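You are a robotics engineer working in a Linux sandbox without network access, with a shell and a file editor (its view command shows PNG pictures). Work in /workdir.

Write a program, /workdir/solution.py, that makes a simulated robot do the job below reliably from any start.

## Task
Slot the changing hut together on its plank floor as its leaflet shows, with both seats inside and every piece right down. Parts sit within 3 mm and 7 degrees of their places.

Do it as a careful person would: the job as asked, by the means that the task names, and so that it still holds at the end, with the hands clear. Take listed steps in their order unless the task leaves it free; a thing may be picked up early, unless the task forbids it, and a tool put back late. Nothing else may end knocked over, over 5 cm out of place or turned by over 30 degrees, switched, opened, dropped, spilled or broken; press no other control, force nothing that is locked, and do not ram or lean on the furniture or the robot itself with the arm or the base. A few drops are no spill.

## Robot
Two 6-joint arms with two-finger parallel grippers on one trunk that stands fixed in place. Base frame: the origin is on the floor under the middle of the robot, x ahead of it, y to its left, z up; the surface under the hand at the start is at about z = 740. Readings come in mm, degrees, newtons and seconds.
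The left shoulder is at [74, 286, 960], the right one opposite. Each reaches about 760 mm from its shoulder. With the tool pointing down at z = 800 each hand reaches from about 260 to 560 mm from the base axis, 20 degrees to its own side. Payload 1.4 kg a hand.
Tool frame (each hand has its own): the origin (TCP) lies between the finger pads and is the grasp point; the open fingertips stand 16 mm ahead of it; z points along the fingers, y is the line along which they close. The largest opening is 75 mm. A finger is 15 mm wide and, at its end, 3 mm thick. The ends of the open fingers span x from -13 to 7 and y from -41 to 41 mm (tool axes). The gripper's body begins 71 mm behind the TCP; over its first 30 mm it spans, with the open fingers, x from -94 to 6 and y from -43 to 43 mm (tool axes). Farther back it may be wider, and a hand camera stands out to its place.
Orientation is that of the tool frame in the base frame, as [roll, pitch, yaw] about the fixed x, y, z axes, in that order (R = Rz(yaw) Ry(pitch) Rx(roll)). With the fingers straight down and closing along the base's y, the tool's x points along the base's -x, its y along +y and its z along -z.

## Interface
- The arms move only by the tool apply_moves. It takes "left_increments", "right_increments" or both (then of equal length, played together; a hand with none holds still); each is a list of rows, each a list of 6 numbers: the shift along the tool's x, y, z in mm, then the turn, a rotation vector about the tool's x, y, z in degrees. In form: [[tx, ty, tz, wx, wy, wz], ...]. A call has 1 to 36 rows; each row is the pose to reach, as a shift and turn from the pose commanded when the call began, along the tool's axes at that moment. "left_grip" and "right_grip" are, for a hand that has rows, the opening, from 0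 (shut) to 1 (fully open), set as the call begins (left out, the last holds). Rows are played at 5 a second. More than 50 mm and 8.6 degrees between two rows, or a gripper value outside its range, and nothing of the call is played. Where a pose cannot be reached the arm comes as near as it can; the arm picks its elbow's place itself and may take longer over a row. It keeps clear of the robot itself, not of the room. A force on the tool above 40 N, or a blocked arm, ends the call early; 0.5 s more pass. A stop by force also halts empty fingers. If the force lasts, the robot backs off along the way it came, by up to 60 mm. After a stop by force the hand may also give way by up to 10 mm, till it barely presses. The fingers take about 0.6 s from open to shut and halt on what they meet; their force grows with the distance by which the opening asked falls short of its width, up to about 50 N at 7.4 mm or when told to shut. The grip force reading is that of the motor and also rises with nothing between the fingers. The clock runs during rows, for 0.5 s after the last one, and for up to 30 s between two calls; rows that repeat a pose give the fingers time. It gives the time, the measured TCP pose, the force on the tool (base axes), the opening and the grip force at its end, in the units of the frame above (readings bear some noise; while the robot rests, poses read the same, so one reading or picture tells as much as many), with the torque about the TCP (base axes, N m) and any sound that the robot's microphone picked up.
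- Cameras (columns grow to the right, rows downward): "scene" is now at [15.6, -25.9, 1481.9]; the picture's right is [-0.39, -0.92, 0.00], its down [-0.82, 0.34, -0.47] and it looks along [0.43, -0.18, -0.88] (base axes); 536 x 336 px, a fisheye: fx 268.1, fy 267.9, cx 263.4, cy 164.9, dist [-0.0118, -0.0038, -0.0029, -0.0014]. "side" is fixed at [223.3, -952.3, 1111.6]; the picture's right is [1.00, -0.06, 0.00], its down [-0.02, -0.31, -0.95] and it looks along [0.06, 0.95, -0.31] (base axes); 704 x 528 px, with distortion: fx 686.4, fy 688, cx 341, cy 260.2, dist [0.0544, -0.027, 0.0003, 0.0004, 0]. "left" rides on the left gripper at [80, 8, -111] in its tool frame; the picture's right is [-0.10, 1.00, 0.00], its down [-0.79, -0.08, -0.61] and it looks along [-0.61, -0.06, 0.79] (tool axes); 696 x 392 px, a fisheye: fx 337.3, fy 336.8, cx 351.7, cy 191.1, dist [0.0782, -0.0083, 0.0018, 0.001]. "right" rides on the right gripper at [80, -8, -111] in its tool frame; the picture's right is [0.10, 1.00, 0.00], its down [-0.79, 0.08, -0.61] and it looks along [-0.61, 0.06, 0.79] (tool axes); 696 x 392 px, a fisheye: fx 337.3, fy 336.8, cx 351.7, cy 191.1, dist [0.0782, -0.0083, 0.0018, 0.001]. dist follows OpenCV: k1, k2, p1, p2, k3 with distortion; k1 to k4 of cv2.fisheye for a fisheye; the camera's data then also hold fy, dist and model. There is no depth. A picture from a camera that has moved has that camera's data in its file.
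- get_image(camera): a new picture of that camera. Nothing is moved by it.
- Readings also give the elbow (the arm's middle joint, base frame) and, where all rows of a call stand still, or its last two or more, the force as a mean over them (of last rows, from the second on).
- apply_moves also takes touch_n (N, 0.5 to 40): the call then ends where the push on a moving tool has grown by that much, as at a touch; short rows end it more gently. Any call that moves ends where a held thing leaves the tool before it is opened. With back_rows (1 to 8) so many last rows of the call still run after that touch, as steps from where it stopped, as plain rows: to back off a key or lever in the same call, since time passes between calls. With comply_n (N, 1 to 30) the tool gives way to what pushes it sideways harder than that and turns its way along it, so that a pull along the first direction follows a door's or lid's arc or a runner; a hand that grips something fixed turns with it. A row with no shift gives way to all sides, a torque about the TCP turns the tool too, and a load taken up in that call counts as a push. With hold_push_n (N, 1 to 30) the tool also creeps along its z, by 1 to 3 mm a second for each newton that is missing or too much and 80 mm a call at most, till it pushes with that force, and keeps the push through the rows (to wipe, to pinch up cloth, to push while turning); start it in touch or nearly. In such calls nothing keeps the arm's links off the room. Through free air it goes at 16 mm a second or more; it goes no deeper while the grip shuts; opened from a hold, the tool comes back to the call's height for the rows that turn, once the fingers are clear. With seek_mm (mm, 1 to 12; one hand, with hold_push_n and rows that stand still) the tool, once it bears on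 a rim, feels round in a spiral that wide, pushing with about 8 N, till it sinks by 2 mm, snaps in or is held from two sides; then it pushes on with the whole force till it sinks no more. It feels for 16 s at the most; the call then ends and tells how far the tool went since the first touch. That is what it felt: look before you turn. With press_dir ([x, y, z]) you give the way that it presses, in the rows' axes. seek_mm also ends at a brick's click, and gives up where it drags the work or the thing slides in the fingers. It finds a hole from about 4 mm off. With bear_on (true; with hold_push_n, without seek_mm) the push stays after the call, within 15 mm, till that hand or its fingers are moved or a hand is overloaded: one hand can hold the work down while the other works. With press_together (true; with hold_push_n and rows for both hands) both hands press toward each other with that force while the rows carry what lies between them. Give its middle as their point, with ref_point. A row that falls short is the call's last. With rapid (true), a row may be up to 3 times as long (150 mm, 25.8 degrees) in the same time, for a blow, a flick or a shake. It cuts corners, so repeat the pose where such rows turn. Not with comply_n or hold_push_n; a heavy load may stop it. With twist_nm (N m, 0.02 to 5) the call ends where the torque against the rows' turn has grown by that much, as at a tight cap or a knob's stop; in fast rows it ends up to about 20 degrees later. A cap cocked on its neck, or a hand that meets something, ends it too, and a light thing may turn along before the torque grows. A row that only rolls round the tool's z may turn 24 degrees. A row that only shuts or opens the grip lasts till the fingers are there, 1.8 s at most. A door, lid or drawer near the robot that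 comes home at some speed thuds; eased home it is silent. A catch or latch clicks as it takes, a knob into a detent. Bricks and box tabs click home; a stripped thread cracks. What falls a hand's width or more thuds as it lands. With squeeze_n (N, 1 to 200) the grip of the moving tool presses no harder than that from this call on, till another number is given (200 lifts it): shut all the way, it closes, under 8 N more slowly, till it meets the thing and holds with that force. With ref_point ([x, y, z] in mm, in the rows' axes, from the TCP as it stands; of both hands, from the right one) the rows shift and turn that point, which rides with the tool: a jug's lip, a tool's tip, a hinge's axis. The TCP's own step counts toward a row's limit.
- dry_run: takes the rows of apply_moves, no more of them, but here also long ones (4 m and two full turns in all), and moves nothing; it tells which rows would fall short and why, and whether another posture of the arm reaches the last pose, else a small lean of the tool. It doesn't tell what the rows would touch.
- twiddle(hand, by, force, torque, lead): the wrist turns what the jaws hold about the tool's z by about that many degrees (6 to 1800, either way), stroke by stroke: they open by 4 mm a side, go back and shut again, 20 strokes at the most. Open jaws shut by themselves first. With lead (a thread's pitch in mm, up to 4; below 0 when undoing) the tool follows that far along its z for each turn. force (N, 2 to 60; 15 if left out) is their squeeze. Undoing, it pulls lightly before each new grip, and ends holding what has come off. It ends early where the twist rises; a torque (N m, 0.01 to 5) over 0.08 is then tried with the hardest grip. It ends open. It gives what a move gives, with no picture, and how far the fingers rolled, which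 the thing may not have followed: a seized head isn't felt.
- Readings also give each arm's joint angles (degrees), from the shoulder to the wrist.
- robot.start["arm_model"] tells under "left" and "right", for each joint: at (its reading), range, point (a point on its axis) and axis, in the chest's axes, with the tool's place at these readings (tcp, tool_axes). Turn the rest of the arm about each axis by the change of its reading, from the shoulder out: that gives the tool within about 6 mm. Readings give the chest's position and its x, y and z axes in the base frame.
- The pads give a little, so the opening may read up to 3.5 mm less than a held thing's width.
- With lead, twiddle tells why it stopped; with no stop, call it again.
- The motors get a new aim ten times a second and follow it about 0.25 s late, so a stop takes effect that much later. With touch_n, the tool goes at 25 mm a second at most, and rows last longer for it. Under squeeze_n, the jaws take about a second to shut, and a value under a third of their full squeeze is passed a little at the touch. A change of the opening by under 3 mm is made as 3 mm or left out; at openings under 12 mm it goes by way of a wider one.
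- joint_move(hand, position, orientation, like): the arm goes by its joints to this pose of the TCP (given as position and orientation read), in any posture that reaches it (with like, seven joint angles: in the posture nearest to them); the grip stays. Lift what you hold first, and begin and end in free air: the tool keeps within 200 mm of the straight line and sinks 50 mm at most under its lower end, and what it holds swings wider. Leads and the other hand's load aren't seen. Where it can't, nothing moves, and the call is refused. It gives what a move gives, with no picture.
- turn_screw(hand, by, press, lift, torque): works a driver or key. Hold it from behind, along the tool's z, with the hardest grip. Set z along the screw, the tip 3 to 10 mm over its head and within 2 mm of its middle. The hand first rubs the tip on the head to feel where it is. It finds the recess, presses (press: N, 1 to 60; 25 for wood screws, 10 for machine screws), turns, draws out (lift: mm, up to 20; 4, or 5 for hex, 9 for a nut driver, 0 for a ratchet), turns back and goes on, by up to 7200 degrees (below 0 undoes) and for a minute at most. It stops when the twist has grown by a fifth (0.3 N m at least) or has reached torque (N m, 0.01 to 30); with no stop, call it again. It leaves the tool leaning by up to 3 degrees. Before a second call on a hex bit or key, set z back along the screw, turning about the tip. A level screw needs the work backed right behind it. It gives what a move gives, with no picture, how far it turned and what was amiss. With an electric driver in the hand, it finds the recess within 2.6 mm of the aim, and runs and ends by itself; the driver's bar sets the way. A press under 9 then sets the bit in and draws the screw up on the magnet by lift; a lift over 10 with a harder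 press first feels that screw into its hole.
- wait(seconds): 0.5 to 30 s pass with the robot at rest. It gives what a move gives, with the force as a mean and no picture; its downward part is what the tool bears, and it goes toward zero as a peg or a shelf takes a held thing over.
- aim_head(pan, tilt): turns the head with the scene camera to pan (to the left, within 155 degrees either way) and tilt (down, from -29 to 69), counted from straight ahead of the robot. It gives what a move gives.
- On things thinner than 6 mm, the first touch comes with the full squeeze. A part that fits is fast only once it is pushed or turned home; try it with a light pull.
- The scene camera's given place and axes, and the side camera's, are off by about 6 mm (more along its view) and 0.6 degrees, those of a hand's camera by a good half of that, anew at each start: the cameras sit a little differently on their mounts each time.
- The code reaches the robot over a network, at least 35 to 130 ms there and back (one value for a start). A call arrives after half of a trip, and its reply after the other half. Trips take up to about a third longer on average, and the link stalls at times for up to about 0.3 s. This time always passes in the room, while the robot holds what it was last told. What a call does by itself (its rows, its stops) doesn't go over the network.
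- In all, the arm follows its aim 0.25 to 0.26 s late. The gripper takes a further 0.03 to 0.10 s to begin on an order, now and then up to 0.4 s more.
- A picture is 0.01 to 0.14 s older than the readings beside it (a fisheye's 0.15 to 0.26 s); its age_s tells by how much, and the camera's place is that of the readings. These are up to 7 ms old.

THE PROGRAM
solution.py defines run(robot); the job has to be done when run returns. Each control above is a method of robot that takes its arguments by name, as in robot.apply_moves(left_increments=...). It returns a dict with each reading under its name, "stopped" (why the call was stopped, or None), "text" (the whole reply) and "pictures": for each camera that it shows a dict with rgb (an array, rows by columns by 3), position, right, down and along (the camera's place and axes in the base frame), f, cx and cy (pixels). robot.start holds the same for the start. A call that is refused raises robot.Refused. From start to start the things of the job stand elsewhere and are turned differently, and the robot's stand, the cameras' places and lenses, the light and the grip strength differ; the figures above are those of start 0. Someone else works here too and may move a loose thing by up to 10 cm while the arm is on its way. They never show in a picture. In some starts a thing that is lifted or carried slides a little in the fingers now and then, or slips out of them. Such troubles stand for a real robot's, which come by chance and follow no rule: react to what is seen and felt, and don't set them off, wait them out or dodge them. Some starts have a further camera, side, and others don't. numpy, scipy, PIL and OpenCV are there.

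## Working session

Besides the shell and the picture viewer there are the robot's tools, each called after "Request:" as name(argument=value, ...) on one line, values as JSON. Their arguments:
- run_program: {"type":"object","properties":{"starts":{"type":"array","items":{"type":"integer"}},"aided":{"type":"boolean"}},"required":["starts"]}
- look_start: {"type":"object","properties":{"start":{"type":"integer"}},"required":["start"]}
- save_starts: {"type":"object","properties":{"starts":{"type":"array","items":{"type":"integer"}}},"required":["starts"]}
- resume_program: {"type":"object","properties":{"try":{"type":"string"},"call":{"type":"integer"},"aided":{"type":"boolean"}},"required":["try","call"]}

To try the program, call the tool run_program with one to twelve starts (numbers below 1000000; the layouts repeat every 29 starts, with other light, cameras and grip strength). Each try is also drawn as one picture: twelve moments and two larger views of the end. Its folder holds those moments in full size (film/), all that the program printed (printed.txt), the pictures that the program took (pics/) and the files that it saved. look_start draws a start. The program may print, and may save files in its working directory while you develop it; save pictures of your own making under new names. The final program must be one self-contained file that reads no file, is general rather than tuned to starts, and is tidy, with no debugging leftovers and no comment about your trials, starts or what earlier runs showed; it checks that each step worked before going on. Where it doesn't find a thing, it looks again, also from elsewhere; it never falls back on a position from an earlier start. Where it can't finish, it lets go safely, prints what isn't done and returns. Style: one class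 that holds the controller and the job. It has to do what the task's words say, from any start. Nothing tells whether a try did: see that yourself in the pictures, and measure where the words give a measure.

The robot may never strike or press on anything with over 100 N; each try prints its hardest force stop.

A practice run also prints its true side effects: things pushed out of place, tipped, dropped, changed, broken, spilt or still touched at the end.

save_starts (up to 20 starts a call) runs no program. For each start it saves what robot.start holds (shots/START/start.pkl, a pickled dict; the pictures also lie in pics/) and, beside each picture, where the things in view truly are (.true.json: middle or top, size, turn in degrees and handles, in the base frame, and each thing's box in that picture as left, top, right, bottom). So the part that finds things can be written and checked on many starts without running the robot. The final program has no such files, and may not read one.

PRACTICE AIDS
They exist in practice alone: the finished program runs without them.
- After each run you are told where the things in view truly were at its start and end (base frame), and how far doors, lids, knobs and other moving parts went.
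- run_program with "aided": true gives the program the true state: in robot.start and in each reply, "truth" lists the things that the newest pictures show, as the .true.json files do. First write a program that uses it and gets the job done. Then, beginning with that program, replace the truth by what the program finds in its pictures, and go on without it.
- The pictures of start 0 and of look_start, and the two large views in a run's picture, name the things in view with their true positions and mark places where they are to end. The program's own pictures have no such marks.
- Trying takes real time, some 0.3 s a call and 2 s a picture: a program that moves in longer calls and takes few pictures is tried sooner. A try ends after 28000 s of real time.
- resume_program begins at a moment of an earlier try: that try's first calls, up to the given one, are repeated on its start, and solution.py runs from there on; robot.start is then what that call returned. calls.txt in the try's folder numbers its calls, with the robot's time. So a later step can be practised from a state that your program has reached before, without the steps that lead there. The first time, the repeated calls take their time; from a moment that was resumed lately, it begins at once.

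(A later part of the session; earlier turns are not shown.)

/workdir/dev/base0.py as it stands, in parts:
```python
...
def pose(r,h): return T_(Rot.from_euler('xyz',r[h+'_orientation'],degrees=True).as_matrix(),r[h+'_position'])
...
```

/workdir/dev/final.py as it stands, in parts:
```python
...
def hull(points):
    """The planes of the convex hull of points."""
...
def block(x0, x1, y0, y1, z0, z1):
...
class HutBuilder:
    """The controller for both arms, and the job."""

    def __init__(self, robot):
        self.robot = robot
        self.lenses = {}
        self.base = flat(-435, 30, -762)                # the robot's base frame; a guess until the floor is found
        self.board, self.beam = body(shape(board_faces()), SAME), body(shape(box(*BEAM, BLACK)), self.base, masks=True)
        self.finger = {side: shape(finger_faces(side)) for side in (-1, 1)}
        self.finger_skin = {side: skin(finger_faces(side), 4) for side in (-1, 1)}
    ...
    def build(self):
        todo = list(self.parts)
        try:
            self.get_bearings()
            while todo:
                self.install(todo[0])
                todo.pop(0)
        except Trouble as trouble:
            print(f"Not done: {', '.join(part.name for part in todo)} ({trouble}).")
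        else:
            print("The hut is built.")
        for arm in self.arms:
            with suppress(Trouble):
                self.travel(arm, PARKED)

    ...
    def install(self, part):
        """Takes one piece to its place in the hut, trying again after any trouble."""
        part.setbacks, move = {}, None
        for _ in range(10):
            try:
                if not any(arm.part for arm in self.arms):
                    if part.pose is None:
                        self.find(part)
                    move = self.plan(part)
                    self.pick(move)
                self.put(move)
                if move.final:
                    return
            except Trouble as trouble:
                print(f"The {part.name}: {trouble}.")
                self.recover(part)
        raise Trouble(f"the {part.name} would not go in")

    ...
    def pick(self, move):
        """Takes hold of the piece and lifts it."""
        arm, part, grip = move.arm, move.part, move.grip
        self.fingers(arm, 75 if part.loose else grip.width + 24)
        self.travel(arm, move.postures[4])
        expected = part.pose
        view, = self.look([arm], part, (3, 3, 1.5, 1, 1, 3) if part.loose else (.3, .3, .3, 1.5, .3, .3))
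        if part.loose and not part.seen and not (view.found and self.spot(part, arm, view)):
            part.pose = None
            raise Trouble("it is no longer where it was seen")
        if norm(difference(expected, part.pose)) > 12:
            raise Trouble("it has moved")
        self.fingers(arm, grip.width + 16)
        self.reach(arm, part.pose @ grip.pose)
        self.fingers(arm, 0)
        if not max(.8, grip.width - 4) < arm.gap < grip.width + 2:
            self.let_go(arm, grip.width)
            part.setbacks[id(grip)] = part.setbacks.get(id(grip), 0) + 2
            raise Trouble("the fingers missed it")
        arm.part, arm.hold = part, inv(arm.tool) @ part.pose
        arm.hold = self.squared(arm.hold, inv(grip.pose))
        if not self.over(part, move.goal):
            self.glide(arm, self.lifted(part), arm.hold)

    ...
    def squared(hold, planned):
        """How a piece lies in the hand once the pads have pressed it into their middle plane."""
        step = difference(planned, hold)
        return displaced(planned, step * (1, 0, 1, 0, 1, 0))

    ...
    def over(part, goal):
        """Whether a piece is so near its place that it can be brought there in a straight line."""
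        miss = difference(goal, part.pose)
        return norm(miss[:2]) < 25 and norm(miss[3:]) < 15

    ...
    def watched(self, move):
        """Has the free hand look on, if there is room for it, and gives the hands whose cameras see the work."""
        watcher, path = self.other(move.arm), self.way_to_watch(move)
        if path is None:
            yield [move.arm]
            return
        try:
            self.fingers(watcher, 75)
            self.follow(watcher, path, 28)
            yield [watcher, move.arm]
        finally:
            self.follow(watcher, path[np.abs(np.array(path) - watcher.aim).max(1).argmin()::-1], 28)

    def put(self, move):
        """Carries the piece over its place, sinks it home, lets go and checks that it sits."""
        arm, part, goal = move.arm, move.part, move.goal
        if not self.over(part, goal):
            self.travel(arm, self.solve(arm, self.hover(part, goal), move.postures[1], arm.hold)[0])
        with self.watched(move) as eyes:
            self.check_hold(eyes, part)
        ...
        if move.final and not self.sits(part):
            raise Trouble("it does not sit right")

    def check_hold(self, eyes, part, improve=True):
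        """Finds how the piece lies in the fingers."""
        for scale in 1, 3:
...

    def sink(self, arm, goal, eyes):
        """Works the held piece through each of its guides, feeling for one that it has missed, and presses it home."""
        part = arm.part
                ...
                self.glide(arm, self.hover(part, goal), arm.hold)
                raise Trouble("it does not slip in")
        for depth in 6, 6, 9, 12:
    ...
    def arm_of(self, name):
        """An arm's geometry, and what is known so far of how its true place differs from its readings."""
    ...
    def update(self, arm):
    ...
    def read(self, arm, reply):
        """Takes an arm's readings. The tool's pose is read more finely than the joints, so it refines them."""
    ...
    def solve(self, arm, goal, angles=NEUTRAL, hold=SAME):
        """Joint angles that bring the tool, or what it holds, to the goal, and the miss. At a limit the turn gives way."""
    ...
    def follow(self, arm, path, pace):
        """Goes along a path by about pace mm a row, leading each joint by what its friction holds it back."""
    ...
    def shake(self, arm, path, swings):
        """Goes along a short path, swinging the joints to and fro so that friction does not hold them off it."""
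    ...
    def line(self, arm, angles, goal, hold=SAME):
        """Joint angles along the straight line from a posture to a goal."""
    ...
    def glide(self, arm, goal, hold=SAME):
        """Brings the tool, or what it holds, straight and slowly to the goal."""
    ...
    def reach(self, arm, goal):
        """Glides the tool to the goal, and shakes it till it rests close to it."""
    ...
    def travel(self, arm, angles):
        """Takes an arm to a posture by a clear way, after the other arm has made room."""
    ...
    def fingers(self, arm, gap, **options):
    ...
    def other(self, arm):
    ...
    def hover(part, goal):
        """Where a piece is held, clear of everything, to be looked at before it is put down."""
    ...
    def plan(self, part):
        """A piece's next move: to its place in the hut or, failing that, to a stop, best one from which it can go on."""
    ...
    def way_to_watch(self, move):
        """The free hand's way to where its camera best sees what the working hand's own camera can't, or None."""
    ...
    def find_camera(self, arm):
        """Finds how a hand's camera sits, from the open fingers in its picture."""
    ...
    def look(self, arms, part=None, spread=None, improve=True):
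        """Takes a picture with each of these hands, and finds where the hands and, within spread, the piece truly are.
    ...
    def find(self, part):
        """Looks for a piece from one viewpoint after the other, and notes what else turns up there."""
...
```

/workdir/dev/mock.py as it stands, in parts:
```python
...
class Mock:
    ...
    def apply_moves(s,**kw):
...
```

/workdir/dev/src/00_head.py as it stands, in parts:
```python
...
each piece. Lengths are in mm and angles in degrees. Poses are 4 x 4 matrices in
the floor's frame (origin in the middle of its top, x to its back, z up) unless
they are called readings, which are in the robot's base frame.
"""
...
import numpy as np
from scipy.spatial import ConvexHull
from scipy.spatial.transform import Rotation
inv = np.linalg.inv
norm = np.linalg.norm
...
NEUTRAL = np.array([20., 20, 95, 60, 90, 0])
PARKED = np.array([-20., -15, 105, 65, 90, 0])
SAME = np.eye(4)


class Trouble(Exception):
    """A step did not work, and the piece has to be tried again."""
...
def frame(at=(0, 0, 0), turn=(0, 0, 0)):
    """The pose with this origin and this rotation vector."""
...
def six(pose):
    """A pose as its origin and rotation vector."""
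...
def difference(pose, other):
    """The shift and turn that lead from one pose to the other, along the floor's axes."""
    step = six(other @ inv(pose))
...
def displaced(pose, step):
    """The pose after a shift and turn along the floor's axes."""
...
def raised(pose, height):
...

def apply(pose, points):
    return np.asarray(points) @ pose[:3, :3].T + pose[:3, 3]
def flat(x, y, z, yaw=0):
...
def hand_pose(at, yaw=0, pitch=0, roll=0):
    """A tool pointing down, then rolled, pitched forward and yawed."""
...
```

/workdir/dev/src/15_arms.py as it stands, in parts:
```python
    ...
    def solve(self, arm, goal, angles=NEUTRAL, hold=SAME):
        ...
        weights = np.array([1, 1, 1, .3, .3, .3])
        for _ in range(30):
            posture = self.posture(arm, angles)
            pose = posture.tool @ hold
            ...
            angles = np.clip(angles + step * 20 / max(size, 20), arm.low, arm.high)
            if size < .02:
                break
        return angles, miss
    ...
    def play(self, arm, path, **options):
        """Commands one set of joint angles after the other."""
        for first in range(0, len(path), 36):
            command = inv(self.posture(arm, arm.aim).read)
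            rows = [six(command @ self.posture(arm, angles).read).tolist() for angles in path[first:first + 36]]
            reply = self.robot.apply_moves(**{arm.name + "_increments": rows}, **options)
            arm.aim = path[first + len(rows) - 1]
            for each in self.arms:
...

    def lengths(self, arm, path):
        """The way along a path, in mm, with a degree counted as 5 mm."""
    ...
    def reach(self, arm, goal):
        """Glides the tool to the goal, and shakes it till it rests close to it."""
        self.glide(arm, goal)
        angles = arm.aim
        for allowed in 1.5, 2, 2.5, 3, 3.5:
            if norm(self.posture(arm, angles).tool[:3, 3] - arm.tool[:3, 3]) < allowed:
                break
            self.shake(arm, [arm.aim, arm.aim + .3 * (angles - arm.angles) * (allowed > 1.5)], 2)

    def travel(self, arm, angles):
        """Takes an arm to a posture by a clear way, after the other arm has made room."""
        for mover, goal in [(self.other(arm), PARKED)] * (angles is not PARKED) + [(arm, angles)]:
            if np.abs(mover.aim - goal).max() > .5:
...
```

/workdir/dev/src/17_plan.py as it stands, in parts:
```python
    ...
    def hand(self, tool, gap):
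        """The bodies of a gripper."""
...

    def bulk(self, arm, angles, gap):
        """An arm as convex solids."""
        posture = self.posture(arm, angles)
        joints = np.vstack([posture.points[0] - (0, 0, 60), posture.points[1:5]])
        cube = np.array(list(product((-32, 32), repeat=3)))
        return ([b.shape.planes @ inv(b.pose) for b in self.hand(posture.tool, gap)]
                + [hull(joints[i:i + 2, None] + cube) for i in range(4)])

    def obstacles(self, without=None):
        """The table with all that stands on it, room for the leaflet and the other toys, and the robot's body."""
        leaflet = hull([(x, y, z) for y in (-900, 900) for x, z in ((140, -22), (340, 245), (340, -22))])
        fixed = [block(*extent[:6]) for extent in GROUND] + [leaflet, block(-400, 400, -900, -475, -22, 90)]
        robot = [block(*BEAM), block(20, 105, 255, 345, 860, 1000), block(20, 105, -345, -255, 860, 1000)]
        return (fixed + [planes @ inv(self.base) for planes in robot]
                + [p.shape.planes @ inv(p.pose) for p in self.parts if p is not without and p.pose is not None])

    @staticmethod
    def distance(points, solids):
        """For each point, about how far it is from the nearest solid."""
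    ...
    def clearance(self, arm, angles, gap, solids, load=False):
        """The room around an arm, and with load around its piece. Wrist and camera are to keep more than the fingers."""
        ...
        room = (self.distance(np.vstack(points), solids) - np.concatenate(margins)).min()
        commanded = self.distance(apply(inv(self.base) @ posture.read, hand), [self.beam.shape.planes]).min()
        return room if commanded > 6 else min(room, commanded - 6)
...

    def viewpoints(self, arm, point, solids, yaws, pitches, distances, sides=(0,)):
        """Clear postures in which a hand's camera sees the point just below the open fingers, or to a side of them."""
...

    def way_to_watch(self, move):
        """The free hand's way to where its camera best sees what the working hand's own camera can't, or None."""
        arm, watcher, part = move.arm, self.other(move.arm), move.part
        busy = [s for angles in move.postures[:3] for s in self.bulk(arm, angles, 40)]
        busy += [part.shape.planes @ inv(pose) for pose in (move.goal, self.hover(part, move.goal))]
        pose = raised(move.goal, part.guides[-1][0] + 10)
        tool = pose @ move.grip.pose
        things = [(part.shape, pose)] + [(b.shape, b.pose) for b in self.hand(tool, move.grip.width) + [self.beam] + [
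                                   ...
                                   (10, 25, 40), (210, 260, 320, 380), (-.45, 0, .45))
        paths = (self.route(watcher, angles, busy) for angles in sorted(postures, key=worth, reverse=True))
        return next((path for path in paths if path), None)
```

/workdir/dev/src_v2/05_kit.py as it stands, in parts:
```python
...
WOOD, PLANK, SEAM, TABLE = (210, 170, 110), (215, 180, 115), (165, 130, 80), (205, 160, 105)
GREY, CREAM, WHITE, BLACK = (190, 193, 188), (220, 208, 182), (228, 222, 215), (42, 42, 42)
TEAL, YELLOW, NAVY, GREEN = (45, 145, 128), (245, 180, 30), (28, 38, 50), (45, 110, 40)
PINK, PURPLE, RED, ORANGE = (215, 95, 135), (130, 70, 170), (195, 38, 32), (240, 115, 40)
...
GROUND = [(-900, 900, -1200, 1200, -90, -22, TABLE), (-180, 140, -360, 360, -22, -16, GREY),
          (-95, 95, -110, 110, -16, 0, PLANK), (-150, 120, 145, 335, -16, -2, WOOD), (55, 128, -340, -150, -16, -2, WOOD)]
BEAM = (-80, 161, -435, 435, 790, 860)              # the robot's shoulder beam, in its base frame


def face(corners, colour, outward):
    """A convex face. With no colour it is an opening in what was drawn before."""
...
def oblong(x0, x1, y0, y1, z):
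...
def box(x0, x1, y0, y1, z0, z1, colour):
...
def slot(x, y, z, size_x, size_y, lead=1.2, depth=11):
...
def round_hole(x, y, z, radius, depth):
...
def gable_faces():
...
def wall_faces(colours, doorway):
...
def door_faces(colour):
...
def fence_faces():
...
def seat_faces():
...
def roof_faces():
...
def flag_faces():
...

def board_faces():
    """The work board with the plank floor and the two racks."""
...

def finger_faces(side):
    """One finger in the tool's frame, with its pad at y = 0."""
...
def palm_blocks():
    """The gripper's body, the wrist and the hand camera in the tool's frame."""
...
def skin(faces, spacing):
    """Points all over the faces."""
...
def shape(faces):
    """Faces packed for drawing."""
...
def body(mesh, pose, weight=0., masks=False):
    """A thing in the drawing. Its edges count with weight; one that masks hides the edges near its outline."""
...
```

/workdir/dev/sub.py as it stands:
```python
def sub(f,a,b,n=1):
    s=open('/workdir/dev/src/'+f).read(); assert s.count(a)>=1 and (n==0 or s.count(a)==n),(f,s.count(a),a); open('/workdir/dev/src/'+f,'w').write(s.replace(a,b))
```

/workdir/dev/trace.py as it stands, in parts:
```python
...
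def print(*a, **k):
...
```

View /tmp/v.png

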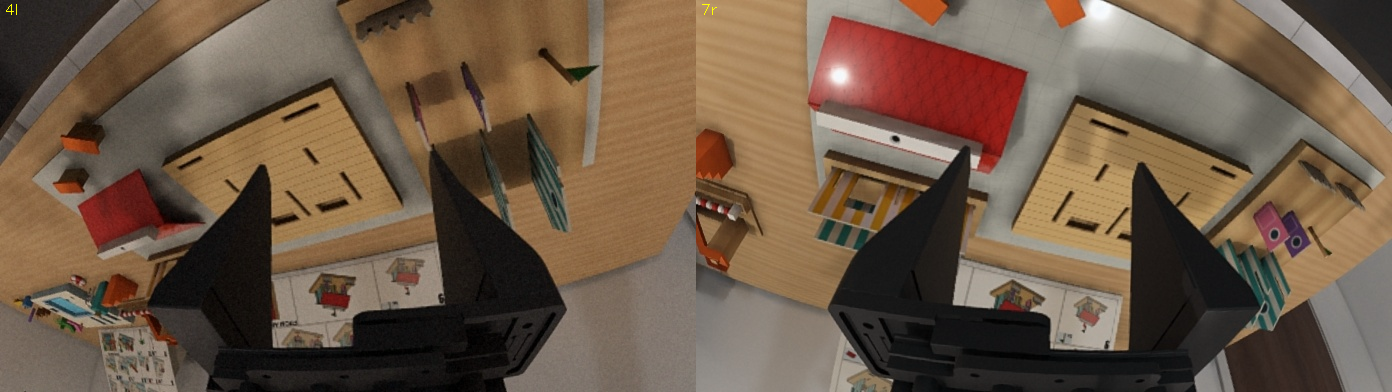

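```bash
cd /workdir; cp -r dev/src dev/src_v3; cat > /tmp/ed.py <<'E'
import sys; sys.path.insert(0,'/workdir/dev')
from sub import sub
sub('00_head.py','''the floor's frame (origin in the middle of its top, x to its back, z up) unless
they are called readings, which are in the robot's base frame.''','''the work board's frame (origin in the middle of the plank floor's top as it lies at
first, x to its back, z up) unless they are called readings, which are in the
robot's base frame.''')
sub('00_head.py',"along the floor's axes","along the board's axes",2)
sub('00_head.py',"from scipy.spatial import ConvexHull","from scipy.spatial import ConvexHull, distance")
sub('00_head.py',"PARKED = np.array([-20., -15,","PARKED = np.array([-35., -15,")
sub('05_kit.py','''          (-95, 95, -110, 110, -16, 0, PLANK), (-150, 120, 145, 335, -16, -2, WOOD), (55, 128, -340, -150, -16, -2, WOOD)]
BEAM = (-80, 161, -435, 435, 790, 860)              # the robot's shoulder beam, in its base frame
''','''          (-150, 120, 145, 335, -16, -2, WOOD), (55, 128, -340, -150, -16, -2, WOOD)]
BEAM = (-80, 161, -435, 435, 790, 860)              # the robot's shoulder beam, shoulders and mast, in its base frame
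TRUNK = [BEAM, (20, 105, 255, 345, 860, 1000), (20, 105, -345, -255, 860, 1000), (-120, 15, -75, 75, 860, 1600)]
''')
s=open('/workdir/dev/src/05_kit.py').read()
a=s.index('def board_faces'); b=s.index('def finger_faces')
s=s[:a]+'''def floor_faces():
    faces = box(-95, 95, -110, 110, -16, 0, PLANK)
    for x in range(-84, 85, 12):
        faces += face(oblong(x - .3, x + .3, -110, 110, .02), SEAM, (0, 0, 1))
    for side in (-1, 1):
        faces += (slot(30, 70 * side, 0, 50.6, 3.6) + slot(-31, 53 * side, 0, 22.6, 3.6)
                  + slot(-83, 72 * side, 0, 3.6, 36.6) + slot(50, 35 * side, 0, 16.6, 36.6))
    return faces + slot(30, 0, 0, 50.6, 3.6)


def board_faces():
    """The work board with its two racks."""
    slots = ([(60, y, 50.6, 3.6) for y in (170, 220, 270)] + [(-55, y, 22.6, 3.6) for y in (170, 220)]
             + [(-135, y, 3.6, 36.6) for y in (180, 270)] + [(x, -245, 3.6, 167) for x in (68, 115)])
    return ([f for *extent, colour in GROUND[1:] for f in box(*extent, colour)]
            + [f for x, y, *size in slots for f in slot(x, y, -2, *size)] + round_hole(-55, 290, -2, 3.3, 13))


'''+s[b:]
open('/workdir/dev/src/05_kit.py','w').write(s)
E
python3 /tmp/ed.py
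cat > dev/src/07_pieces.py <<'E'
# ------------------------------------------------------------------ pieces

def grips_at(spots, width, best_pitch):
    """Ways to hold a piece across its y at these (x, z, cost), from either end and at many pitches."""
    return [Record(pose=hand_pose((x, 0, z), yaw, pitch), width=width, cost=cost + abs(pitch - best_pitch) / 15)
            for (x, z, cost), yaw, pitch in product(spots, (0, 180), range(-30, 71, 10))]


def seat_grips():
    """A seat is held across its top or, which also serves for a tipped one, by the ends of its top."""
    lengthwise = [Record(pose=hand_pose((0, 0, 26), yaw, pitch) @ frame((0, 0, -back)), width=46,
                         cost=1 + back / 6 + min(abs(pitch - 10), 45) / 15)
                  for yaw, pitch, back in product((90, -90), range(-115, 116, 5), (6, 11))]
    return grips_at([(0, 31, 0), (-14, 31, 1), (14, 31, 1)], 20, 10) + lengthwise


def piece(name, faces, colour, start, goals=(), grips=(), guides=(), **more):
    """A piece of the kit, with the poses in which it is in its place (goals).

    Each of its guides is something that it has to slip into or over: the heights over its place at which it meets
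    it and is through, and how far to feel for it along x and y.
    """
    part = body(shape(faces), start)
    vars(part).update(dict(
        name=name, colour=colour, goals=goals, grips=grips, guides=guides, skin=skin(faces, 6), troubles=[],
        seen=start is not None,
        loose=start is None,    # no slot holds it
        lies=[],                # the ways it may rest when loose
        stops=[],               # places where it may wait for the other hand or for a new grip, the better kinds first
        host=None,              # the piece whose top it goes into
        trust=.2,               # the weight of its edges when a hand's place is found
        away=0,                 # how far in front of its place it is held first
        give=1.5,               # how far it may be tilted as it goes in
        swivel=.4,              # how far it may be turned out of the plane of the pads
        slack=2.6), **more)     # how far beside its place it may end
    part.feet = part.skin[part.skin[:, 2] < part.skin[:, 2].min() + 1]
    return part


def leaflet_steps():
    """The pieces in the order of the leaflet, with their places in the racks and in the hut."""
    floor = piece("plank floor", floor_faces(), PLANK, SAME, trust=1)
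    floor_slot = [(10, 5, 1.5, 3.5)]
    tipped = [frame((0, 0, 8), (turn, 0, 0)) for turn in (85, -85)]
    leaning = [frame((0, 0, abs(lean) / 7), (lean, 0, 0)) for lean in (0, 12, -12)]
    spots = list(product([(-45, 0, 0), (-135, -60, -16), (-135, 60, -16)], range(0, 360, 30)))
    seats = [piece("seat", seat_faces(), ORANGE, None, [flat(50, y, -11, yaw) for yaw in (90, -90)], seat_grips(),
                   [(11, 5, 3, 3)], lies=[SAME] + tipped,
                   stops=[[flat(*at, yaw) @ lie for at, yaw in spots for lie in lies] for lies in (leaning, tipped)])
             for y in (35, -35)]
    gables = [piece("gable", gable_faces(), TEAL, flat(60, 220 + 50 * i, -2), [flat(30, 70 * i, 0)],
                    grips_at([(0, 90, 0), (15, 80, 1), (-15, 80, 1)], 3, 10), floor_slot,
                    stops=[[flat(30, 70 * j, 0) for j in range(i + 1, 2)]]) for i in (-1, 0, 1)]
    along = [(x, z, abs(x) / 25 + (z - 66) / 6) for x in range(-70, 71, 10) for z in (66, 73, 80)]
    walls = [piece(name, wall_faces(colours, doorway), colours[1], flat(rack, -245, -13, 90), [flat(x, 0, 0, 90)],
                   grips_at(along, 3, 10), [(83, 68, 0, 3.5), (38, 30, 12, 0)], give=6)
             for name, colours, doorway, rack, x in (
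                 ("plain wall", (CREAM, TEAL), [], 115, 70),
                 ("doorway wall", (WHITE, YELLOW), [(19, 0), (19, 58), (51, 58), (51, 0)], 68, -10))]
    corner = [(0, 46, 0), (-7, 48, .3), (-11, 52, .8), (-12, 57, 1.5), (-16, 55, 2.5)]
    doors = [piece(name, door_faces(colour), colour, flat(-55, rack, -2), [flat(-31, y, 0)], grips_at(corner, 3, 20),
                   floor_slot, away=15, stops=[[flat(-31, -y, 0)]] * (y < 0))
             for name, colour, rack, y in (("purple door", PURPLE, 220, -53), ("pink door", PINK, 170, 53))]
    fences = [piece("fence", fence_faces(), CREAM, flat(-135, rack, -2, 90), [flat(-83, y, 0, 90)],
                    grips_at([(0, 24, 0)], 3, 10), floor_slot, stops=[[flat(-83, -y, 0, 90)]] * (y < 0))
              for rack, y in ((180, -72), (270, 72))]
    roof = piece("roof", roof_faces(), RED, None, [flat(30, .7, 65.5, yaw) for yaw in (90, -90)],
                 grips_at([(x, 61.5, abs(x) / 20) for x in range(-60, 61, 20)], 14, 10), [(19, 11, 6, 0)],
                 lies=[SAME], trust=1, give=3, slack=1.8)
    flag = piece("flag", flag_faces(), GREEN, flat(-55, 290, -14.5, 90) @ frame(turn=(0, 4, 0)), [flat(30, 0, 114, -90)],
                 grips_at([(0, 38, 0), (0, 48, 1)], 6, 20), [(13, 6, 3, 3)], host=roof, swivel=2,
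                 stops=[[flat(-55, 290, -14.5, -90)], [flat(30, 0, 114, turn - 90) for turn in (40, -40, 80, -80)]])
    return [floor] + seats + gables + walls + doors + fences + [roof, flag]


E
cat > dev/src/10_job.py <<'E'
class HutBuilder:
    """The controller for both arms, and the job."""

    def __init__(self, robot):
        self.robot = robot
        self.lenses = {}
        self.base = flat(-435, 30, -762)                # the robot's base frame; a guess until the board is found
        self.board, self.beam = body(shape(board_faces()), SAME), body(shape(box(*BEAM, BLACK)), self.base, masks=True)
        self.finger = {side: shape(finger_faces(side)) for side in (-1, 1)}
        self.finger_skin = {side: skin(finger_faces(side), 4) for side in (-1, 1)}
        self.palm, self.palm_skin = [shape(faces) for faces in palm_blocks()], skin(sum(palm_blocks(), []), 10)
        self.parts = leaflet_steps()
        self.floor, *self.steps = self.parts
        self.arms = [self.arm_of(name) for name in ("left", "right")]

    # ------------------------------------------------------------- the job

    def build(self):
        """Goes through the leaflet, and once more for any piece that a later one has disturbed."""
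        try:
            self.get_bearings()
            for part in self.steps * 2:
                self.install(part)
        except Trouble as trouble:
            print(f"Stopped: {trouble}.")
        for arm in self.arms:
            with suppress(Trouble):
                self.travel(arm, PARKED)
        undone = [part.name for part in self.steps if not self.sits(part)]
        print(f"Not in place: {', '.join(undone)}." if undone else "The hut is built.")

    def get_bearings(self):
        """Finds the work board, and how each hand and its camera truly lie."""
        for arm in self.arms:
            self.follow(arm, list(np.linspace(arm.aim, PARKED, 20)), 28)
        self.find_board()
        for arm, y in zip(self.arms, (130, -130)):
            self.update(arm)
            mounted = found = False
            for angles in self.lookouts(arm, np.array([-60, y, 0]), np.sign(y) * np.array([-20, -50, 0]), (10, 30)):
                self.travel(arm, angles)
                mounted = mounted or self.find_camera(arm)
                found = mounted and self.look([arm])[0].found
                if found:
                    break
            if not found:
                raise Trouble(f"the {arm.name} hand's camera does not show the work board")

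    def install(self, part):
        """Takes one piece to its place in the hut, unless it sits there, and tries again after any trouble."""
        move = None
        for _ in range(16):
            try:
                if self.sits(part) and not self.holder(part):
                    return
                lost = [p for p in self.parts if not p.seen and not self.holder(p)]
                if lost:
                    self.find(lost[0])
                elif self.holder(part):
                    self.put(move)
                else:
                    move = self.plan(part)
                    self.pick(move)
                    self.put(move)
            except Trouble as trouble:
                print(f"The {part.name}: {trouble}.")
                part.troubles.append(str(trouble))
                hopeless = part.troubles.count(str(trouble)) >= 4
                if move:
                    self.recover(move, hopeless or len(part.troubles) % 2 == 0)
                if hopeless:
                    break
        if self.holder(part):
            self.recover(move, True)
        if not self.sits(part):
            raise Trouble(f"the {part.name} would not go in")

    def holder(self, part):
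        return next((arm for arm in self.arms if arm.part is part), None)

    def recover(self, move, put_back):
        """Counts a trouble against the grip, feels whether the piece is still held, and may return it to where it was."""
        arm, part = move.arm, move.part
        move.grip.cost += 1.5
        with suppress(Trouble):
            if arm.part:
                self.fingers(arm, 0)
                if arm.gap < .8:
                    arm.part, part.seen = None, False
            if arm.part and put_back:
                self.put(Record(arm=arm, part=part, grip=move.grip, goal=move.source, loose=move.was_loose))
        with suppress(Trouble):
            if arm.part and put_back:
                self.let_go(move)

    def pick(self, move):
        """Takes hold of the piece and lifts it."""
        arm, part, grip = move.arm, move.part, move.grip
        self.fingers(arm, self.opening(arm, part, grip, move.postures[0]))
        self.travel(arm, move.postures[2])
        self.look([arm], part, (3, 3, 1.5, 1, 1, 3) if part.loose else (.3, .3, .3, 1.5, part.swivel, part.swivel))
        if part.loose and not part.seen or norm(difference(move.source, part.pose)) > 12:
            raise Trouble("it is no longer where it was seen")
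        self.reach(arm, part.pose @ grip.pose)
        askew = norm(difference(part.pose @ grip.pose, arm.tool)[3:]) > 4 and not part.loose
        self.fingers(arm, 0, squeeze_n=12 if askew else 200)
        if not max(.8, grip.width - 4) < arm.gap < grip.width + 2:
            part.seen = False
            self.let_go(move)
            raise Trouble("the fingers missed it")
        arm.part, arm.hold = part, self.squared(inv(arm.tool) @ part.pose, inv(grip.pose))
        if not self.over(part, move.goal):
            self.lift(arm, LIFT)
        if askew:
            self.fingers(arm, 0, squeeze_n=200)

    @staticmethod
    def squared(hold, planned):
        """How a piece lies in the hand once the pads have pressed it into their middle plane."""
        step = difference(planned, hold)
        return displaced(planned, step * (1, 0, 1, 0, 1, 0))

    def lift(self, arm, height):
        """Lifts the held piece straight up from where it is, and wiggles it if it sticks."""
        goal = raised(arm.part.pose, height)
        self.relax(arm)
        self.glide(arm, goal, arm.hold)
        for more in 0, 6, 12, 18:
            if arm.part.pose[2, 3] > goal[2, 3] - 10:
                return
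            self.shake(arm, [arm.aim, self.solve(arm, raised(goal, more), arm.aim, arm.hold)[0]], 2)
        raise Trouble("it sticks")

    @staticmethod
    def over(part, goal):
        """Whether a piece is so near its place that it can be brought there in a straight line."""
        miss = difference(goal, part.pose)
        return norm(miss[:2]) < 25 and norm(miss[3:]) < 15

    @staticmethod
    def miss(part, goal):
        """How far a piece's feet are beside their place, and how far the highest is over it."""
        misses = apply(part.pose, part.feet) - apply(goal, part.feet)
        return Record(beside=norm(misses[:, :2].mean(0)), height=misses[:, 2].max())

    @contextmanager
    def watched(self, move):
        """Has the free hand look on, if there is room for it, and gives the hands whose cameras see the work."""
        watcher, path = self.other(move.arm), self.way_to_watch(move)
        if path is None:
            yield [move.arm]
            return
        try:
            self.fingers(watcher, 75)
            self.follow(watcher, path, 28)
            yield [watcher, move.arm]
        finally:
            self.follow(watcher, path[np.abs(np.array(path) - watcher.aim).max(1).argmin()::-1], 28)

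    def put(self, move):
        """Carries the piece over its place, sinks it home, lets go and looks how it sits."""
        arm, part, goal = move.arm, move.part, move.goal
        if not self.over(part, goal):
            posture = self.solve(arm, goal, NEUTRAL, arm.hold)[0]
            self.travel(arm, self.solve(arm, self.hover(part, goal), posture, arm.hold)[0])
        with self.watched(move) as eyes:
            self.check_hold(eyes, part)
            if not self.floor.seen:
                raise Trouble("the plank floor has moved")
            self.sink(arm, goal, eyes)
            self.let_go(move)
            part.loose = move.loose
            for placed in [part.host, part][not part.host:]:
                self.look(eyes, placed, (1, 1, 1.5, 2, 2, 1.5) if placed is part else (1, 1, 1, .5, .5, .5))
        if any(goal is g for g in part.goals) and not self.sits(part):
            raise Trouble("it does not sit right")

    def check_hold(self, eyes, part, improve=True):
        """Finds how the piece lies in the fingers."""
        for scale in 1, 3:
            self.look(eyes, part, (3 * scale, .5, 3 * scale, part.swivel, 2.5 * scale, part.swivel), improve)
            if part.seen:
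                return

    def sink(self, arm, goal, eyes):
        """Works the held piece through each of its guides, feeling for one that it has missed, and presses it home."""
        part = arm.part

        def work(places, swings):
            path = [arm.aim]
            for place in places:
                path.append(self.solve(arm, frame(apply(goal, place * (1, 1, 0)) - goal[:3, 3] + place * (0, 0, 1)) @ goal,
                                       path[-1], arm.hold)[0])
            self.shake(arm, path, swings)

        def press(height, swings):
            work(np.array([(0, 0, height)]), swings)
            self.check_hold(eyes, part, False)
            return self.miss(part, goal)

        miss = self.miss(part, goal)
        for top, through, *sway in part.guides:
            for attempt in range(7):
                if miss.height < through and miss.beside < 6:
                    break
                if miss.height < top + 3:
                    self.lift(arm, top + 5 - miss.height)
                if attempt == 6:
                    self.glide(arm, self.hover(part, goal), arm.hold)
                    raise Trouble("it does not slip in")
                self.glide(arm, raised(goal, top + 5), arm.hold)
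                if attempt:
                    self.check_hold(eyes, part)
                    turns = np.linspace(0, 2 * np.pi, 17)[1:, None] * (1, 2) * (-1) ** attempt
                    work(np.c_[sway * np.sin(turns), np.linspace(top - 1, top - 9, 16)], 12)
                miss = press(through - 10, 2 if attempt else 4)
        for depth in 6, 6, 9, 12:
            if miss.height < 1.5:
                break
            before, miss = miss, press(max(miss.height - 30, -depth), 4)
            if before.height - .4 < miss.height < 2.6:
                break
        for _ in range(4):
            if miss.beside > part.slack - .8 and not part.loose is None and part.trust == 1:
                miss = press(.5, 2)

    def let_go(self, move):
        """Eases the arm, opens the fingers and draws them straight back."""
        arm = move.arm
        self.relax(arm)
        self.fingers(arm, self.opening(arm, move.part, move.grip, arm.angles), squeeze_n=200)
        arm.part = None
        self.glide(arm, arm.tool @ BACK)

    def sits(self, part):
        """Whether a piece was seen right down in its place. In its slot it may lean by as much as the slot lets it."""
        for goal in part.goals * part.seen:
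            miss, turn = self.miss(part, goal), difference(goal, part.pose)[3:]
            if miss.beside < part.slack and abs(miss.height) < 3 and norm(turn[:2]) < 7.5 and abs(turn[2]) < 4.5:
                return True
        return False

E
```

```text
(no output)
```

```bash
cd /workdir; cat > /tmp/ed.py <<'E'
import sys; sys.path.insert(0,'/workdir/dev')
from sub import sub
J='10_job.py'
sub(J,'''            path = [arm.aim]
            for place in places:
                path.append(self.solve(arm, frame(apply(goal, place * (1, 1, 0)) - goal[:3, 3] + place * (0, 0, 1)) @ goal,
                                       path[-1], arm.hold)[0])
''','''            path = [arm.aim]
            for x, y, z in places:
                path.append(self.solve(arm, raised(goal @ frame((x, y, 0)), z), path[-1], arm.hold)[0])
''')
sub(J,"work(np.array([(0, 0, height)]), swings)","work([(0, 0, height)], swings)")
sub(J,"if miss.beside > part.slack - .8 and not part.loose is None and part.trust == 1:","if miss.beside > part.slack - .7:")
sub(J,'''            part.loose = move.loose
            for placed in [part.host, part][not part.host:]:
                self.look(eyes, placed, (1, 1, 1.5, 2, 2, 1.5) if placed is part else (1, 1, 1, .5, .5, .5))
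        if any(goal is g for g in part.goals) and not self.sits(part):
''','''            part.loose = bool(part.lies) and not move.final
            if part.host and move.final:
                self.look(eyes, part.host, (1, 1, 1, .5, .5, .5))
            self.look(eyes, part, (1, 1, 1.5, 2, 2, 1.5))
        if move.final and not self.sits(part):
''')
sub(J,"goal=move.source, loose=move.was_loose))","goal=move.source, final=False))")
sub('00_head.py','''SAME = np.eye(4)
''','''SAME = np.eye(4)
LIFT = 28                                           # how far a piece is lifted before it is carried
''')
sub('00_head.py',"from scipy.spatial import ConvexHull, distance","from scipy.spatial import ConvexHull\nfrom scipy.spatial.distance import cdist")
sub('00_head.py','''def apply(pose, points):''','''def withdrawn(tool):
    return tool @ frame((0, 0, -60))


def apply(pose, points):''')
sub(J,"arm.tool @ BACK","withdrawn(arm.tool)")
A='15_arms.py'
sub(A,'''        """Commands one set of joint angles after the other."""
        for first in range(0, len(path), 36):
            command = inv(self.posture(arm, arm.aim).read)
            rows = [six(command @ self.posture(arm, angles).read).tolist() for angles in path[first:first + 36]]
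            reply = self.robot.apply_moves(**{arm.name + "_increments": rows}, **options)
''','''        """Commands one set of joint angles after the other, with rows between them where a step is too long."""
        path = [arm.aim] + list(path)
        path = [angles for a, b, step in zip(path, path[1:], np.diff(self.lengths(arm, path)))
                for angles in np.linspace(a, b, int(step / 41) + 2)[1:]]
        for first in range(0, len(path), 36):
            command = inv(self.posture(arm, arm.aim).read)
            rows = [six(command @ self.posture(arm, angles).read).tolist() for angles in path[first:first + 36]]
            try:
                reply = self.robot.apply_moves(**{arm.name + "_increments": rows}, **options)
            except self.robot.Refused as refusal:
                raise Trouble(f"the {arm.name} arm refused a move ({refusal})") from None
''')
sub(A,'''    def lengths(self, arm, path):''','''    def relax(self, arm):
        """Commands an arm to where it is, so that it stops pressing."""
        self.play(arm, [arm.angles])

    def lengths(self, arm, path):''')
sub(A,'''        """Glides the tool to the goal, and shakes it till it rests close to it."""
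        self.glide(arm, goal)
        angles = arm.aim
        for allowed in 1.5, 2, 2.5, 3, 3.5:
            if norm(self.posture(arm, angles).tool[:3, 3] - arm.tool[:3, 3]) < allowed:
                break
''','''        """Glides the tool to the goal, and shakes it till it rests close to it."""
        self.glide(arm, goal)
        angles = arm.aim
        for allowed in 1.5, 2, 2.5, 3, 3.5:
            miss = six(inv(self.posture(arm, angles).tool) @ arm.tool)[:3]
            if norm(miss) < allowed:
                break
            if miss[2] < -12:
                self.glide(arm, withdrawn(goal))
                raise Trouble("something is in the fingers' way")
''')
sub(A,'''            if size < .02:
                break''','''            if size < .02 or turn > 8 and size < .01 * norm(miss):
                break''')
sub(A,'''        for _ in range(30):
            posture = self.posture(arm, angles)''','''        for turn in range(30):
            posture = self.posture(arm, angles)''')
E
python3 /tmp/ed.py
python3 - <<'E'
s=open('/workdir/dev/src/17_plan.py').read()
a=s.index('    def bulk'); b=s.index('    @staticmethod\n    def distance')
s=s[:a]+'''    def bulk(self, arm, angles, gap):
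        """An arm as convex solids, with the room that the other arm has to leave it."""
        posture = self.posture(arm, angles)
        joints = np.vstack([posture.points[0] - (0, 0, 60), posture.points[1:5]])
        cube = np.array(list(product((-1, 1), repeat=3)))
        ball = np.vstack([cube / np.sqrt(3), np.eye(3), -np.eye(3)])
        return ([b.shape.planes @ inv(b.pose) - (0, 0, 0, 28) for b in self.hand(posture.tool, gap)]
                + [hull(joints[i:i + 2, None] + 75 * ball) for i in range(4)])

    def obstacles(self, without=None):
        """The table with all that stands on it, room for the leaflet and the other toys, and the robot's body."""
        leaflet = hull([(x, y, z) for y in (-900, 900) for x, z in ((140, -22), (340, 245), (340, -22))])
        fixed = [block(*extent[:6]) for extent in GROUND] + [leaflet, block(-400, 400, -900, -475, -22, 90)]
        return (fixed + [block(*extent) @ inv(self.base) for extent in TRUNK]
                + [p.shape.planes @ inv(p.pose) for p in self.parts if p is not without and p.pose is not None])

'''+s[b:]
a=s.index('        commanded = self.distance'); b=s.index('    def viewpoints')
s=s[:a]+'''        commanded = apply(posture.read, hand)
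        upper_arm = np.vstack([posture.points[0], np.linspace(*posture.points[1:3], 14)])
        own = min(self.distance(apply(inv(self.base), commanded), [self.beam.shape.planes]).min() - 6,
                  cdist(commanded, upper_arm).min() - 52)
        return room if own > 0 else min(room, own)

    def route(self, arm, angles, others=()):
        """A low way up, across and down that keeps clear of everything and of these other solids, or None."""
        other = self.other(arm)
        solids = self.obstacles(arm.part) + self.bulk(other, other.angles, other.gap) + list(others)
        rooms = [self.clearance(arm, end, arm.gap, solids, True) for end in (arm.aim, angles)]
        front = apply(self.base, (BEAM[1], 0, 0))[0]
        best, least = None, -12
        for height in 85, 110, 140, 170, 200, 240, 280, 50, -50:
            legs = []
            for end in arm.aim, angles:
                pose = self.posture(arm, end).tool
                rise = max(height - pose[2, 3], 0)
                forward = np.clip(front + 130 - pose[0, 3], 0, max(rise - 20, 0))
                legs.append(self.line(arm, end, frame((forward, 0, rise)) @ pose) if rise else [end])
            count = int(np.abs(legs[0][-1] - legs[1][-1]).max() / 2.5) + 2
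            path = legs[0][:-1] + list(np.linspace(legs[0][-1], legs[1][-1], count)) + legs[1][-2::-1]
            ways = self.lengths(arm, path)
            needs = np.minimum(np.minimum(rooms[0] + .2 * ways, rooms[1] + .2 * (ways[-1] - ways)) - 2, 20)
            spare = 0
            for i in np.random.default_rng(0).permutation(len(path)):
                room = self.clearance(arm, path[i], arm.gap, solids, True)
                spare = min(spare, room - needs[i] if room >= min(needs[i], 4) else -np.inf)
                if spare <= least:
                    break
            if spare > least:
                best, least = path, spare
            if least > -1:
                break
        return best

    def opening(self, arm, part, grip, angles):
        """How far to open the fingers round a piece: half way to where they would touch something else."""
        solids = self.obstacles(part)
        touch = next((spare for spare in range(24, 72, 4) if self.clearance(arm, angles, grip.width + spare, solids) < 0), 72)
        return grip.width + touch / 2

    @staticmethod
    def hover(part, goal):
        """Where a piece is held, clear of everything, to be looked at before it is put down."""
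        return frame((-part.away, 0, part.guides[0][0] + 17)) @ goal

    def stations(self, arm, grip, pose, above):
        """Gives the joint angles and the miss for holding a piece at a pose, above it, and for drawing back from it."""
        angles = NEUTRAL
        for tool in pose @ grip, above @ grip, withdrawn(pose @ grip):
            angles, miss = self.solve(arm, tool, angles)
            yield angles, miss

    def rate(self, arm, grip, pose, above, give, care, solids):
        """The postures at one end of a move, and their cost: how tilted and stretched they are, and how tight the room."""
        cost, postures = 0, []
        for (angles, miss), tilt, weight in zip(self.stations(arm, grip.pose, pose, above), (give, give + 5, 20), (1, .3, 0)):
            if norm(miss[:3]) > 1 or norm(miss[3:]) > tilt:
                return np.inf, None
            postures.append(angles)
            room = self.clearance(arm, angles, grip.width + 12, solids)
            if room < .5:
                return np.inf, None
            cost += 8 * norm(miss[3:]) / tilt + care * weight * (max(75 - angles[2], 0) / 18) ** 2 + weight * 8 / (room + 1)
        return cost, postures

    def best_move(self, part, source, goals, enough):
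        """The best hand and grip to take a piece to one of these goals, or one whose cost is low enough; else None."""
        solids = self.obstacles(part)
        best, least = None, np.inf
        for grip, arm in product(sorted(part.grips, key=lambda grip: grip.cost), self.arms):
            if least < max(enough, grip.cost + 1):
                break
            downward = [goal for goal in goals if max((source @ grip.pose)[2, 2], (goal @ grip.pose)[2, 2]) < -.3]
            taking, postures = self.rate(arm, grip, source, raised(source, LIFT), 16, .4, solids) if downward else (np.inf, None)
            for goal in downward:
                if least < grip.cost + taking + 1 or postures is None:
                    break
                cost = grip.cost + taking + self.rate(arm, grip, goal, self.hover(part, goal), part.give, 1, solids)[0]
                if cost < least:
                    best, least = Record(arm=arm, part=part, grip=grip, source=source, goal=goal, postures=postures), cost
        return best

    def plan(self, part):
        """A piece's next move: to its place in the hut or, failing that, to a free stop from which it can go on."""
        move, onward = self.best_move(part, part.pose, part.goals, 0), list(part.goals)
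        if move:
            move.final = True
            return move
        solids = self.obstacles(part)
        for kind in part.stops:
            free = [stop for stop in kind if norm(difference(part.pose, stop)) > 15
                    and self.distance(apply(raised(stop, 22), part.skin), solids).min() > 3]
            onward += free
            for _ in range(4):
                move = self.best_move(part, part.pose, free, 12)
                if not move:
                    break
                free = [stop for stop in free if stop is not move.goal]
                if self.best_move(part, move.goal, [goal for goal in onward if not any(goal is stop for stop in kind)], 99):
                    move.final = False
                    return move
        raise Trouble("no hand can take it to its place")

'''+s[b:]
a=s.index('    def way_to_watch')
s=s[:a]+'''    def lookouts(self, arm, point, yaws, pitches):
        """Viewpoints that keep the hand above anything that may lie on the table unseen."""
        solids = self.obstacles() + [block(-300, 200, -500, 500, -20, 60)]
        return self.viewpoints(arm, point, solids, yaws, pitches, (290, 340, 400))

'''+s[a:]
s=s.replace('''        busy = [s for angles in move.postures[:3] for s in self.bulk(arm, angles, 40)]
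''','''        busy = [solid for angles, _ in self.stations(arm, inv(arm.hold), move.goal, self.hover(part, move.goal))
                for solid in self.bulk(arm, angles, 45)]
''').replace("tool = pose @ move.grip.pose","tool = pose @ inv(arm.hold)")
s=s.replace('''        paths = (self.route(watcher, angles, busy) for angles in sorted(postures, key=worth, reverse=True))
''','''        postures = sorted(postures, key=worth, reverse=True)[2 * len(part.troubles):]
        paths = (self.route(watcher, angles, busy) for angles in postures[:12])
''')
open('/workdir/dev/src/17_plan.py','w').write(s)
E
```

```text
(no output)
```

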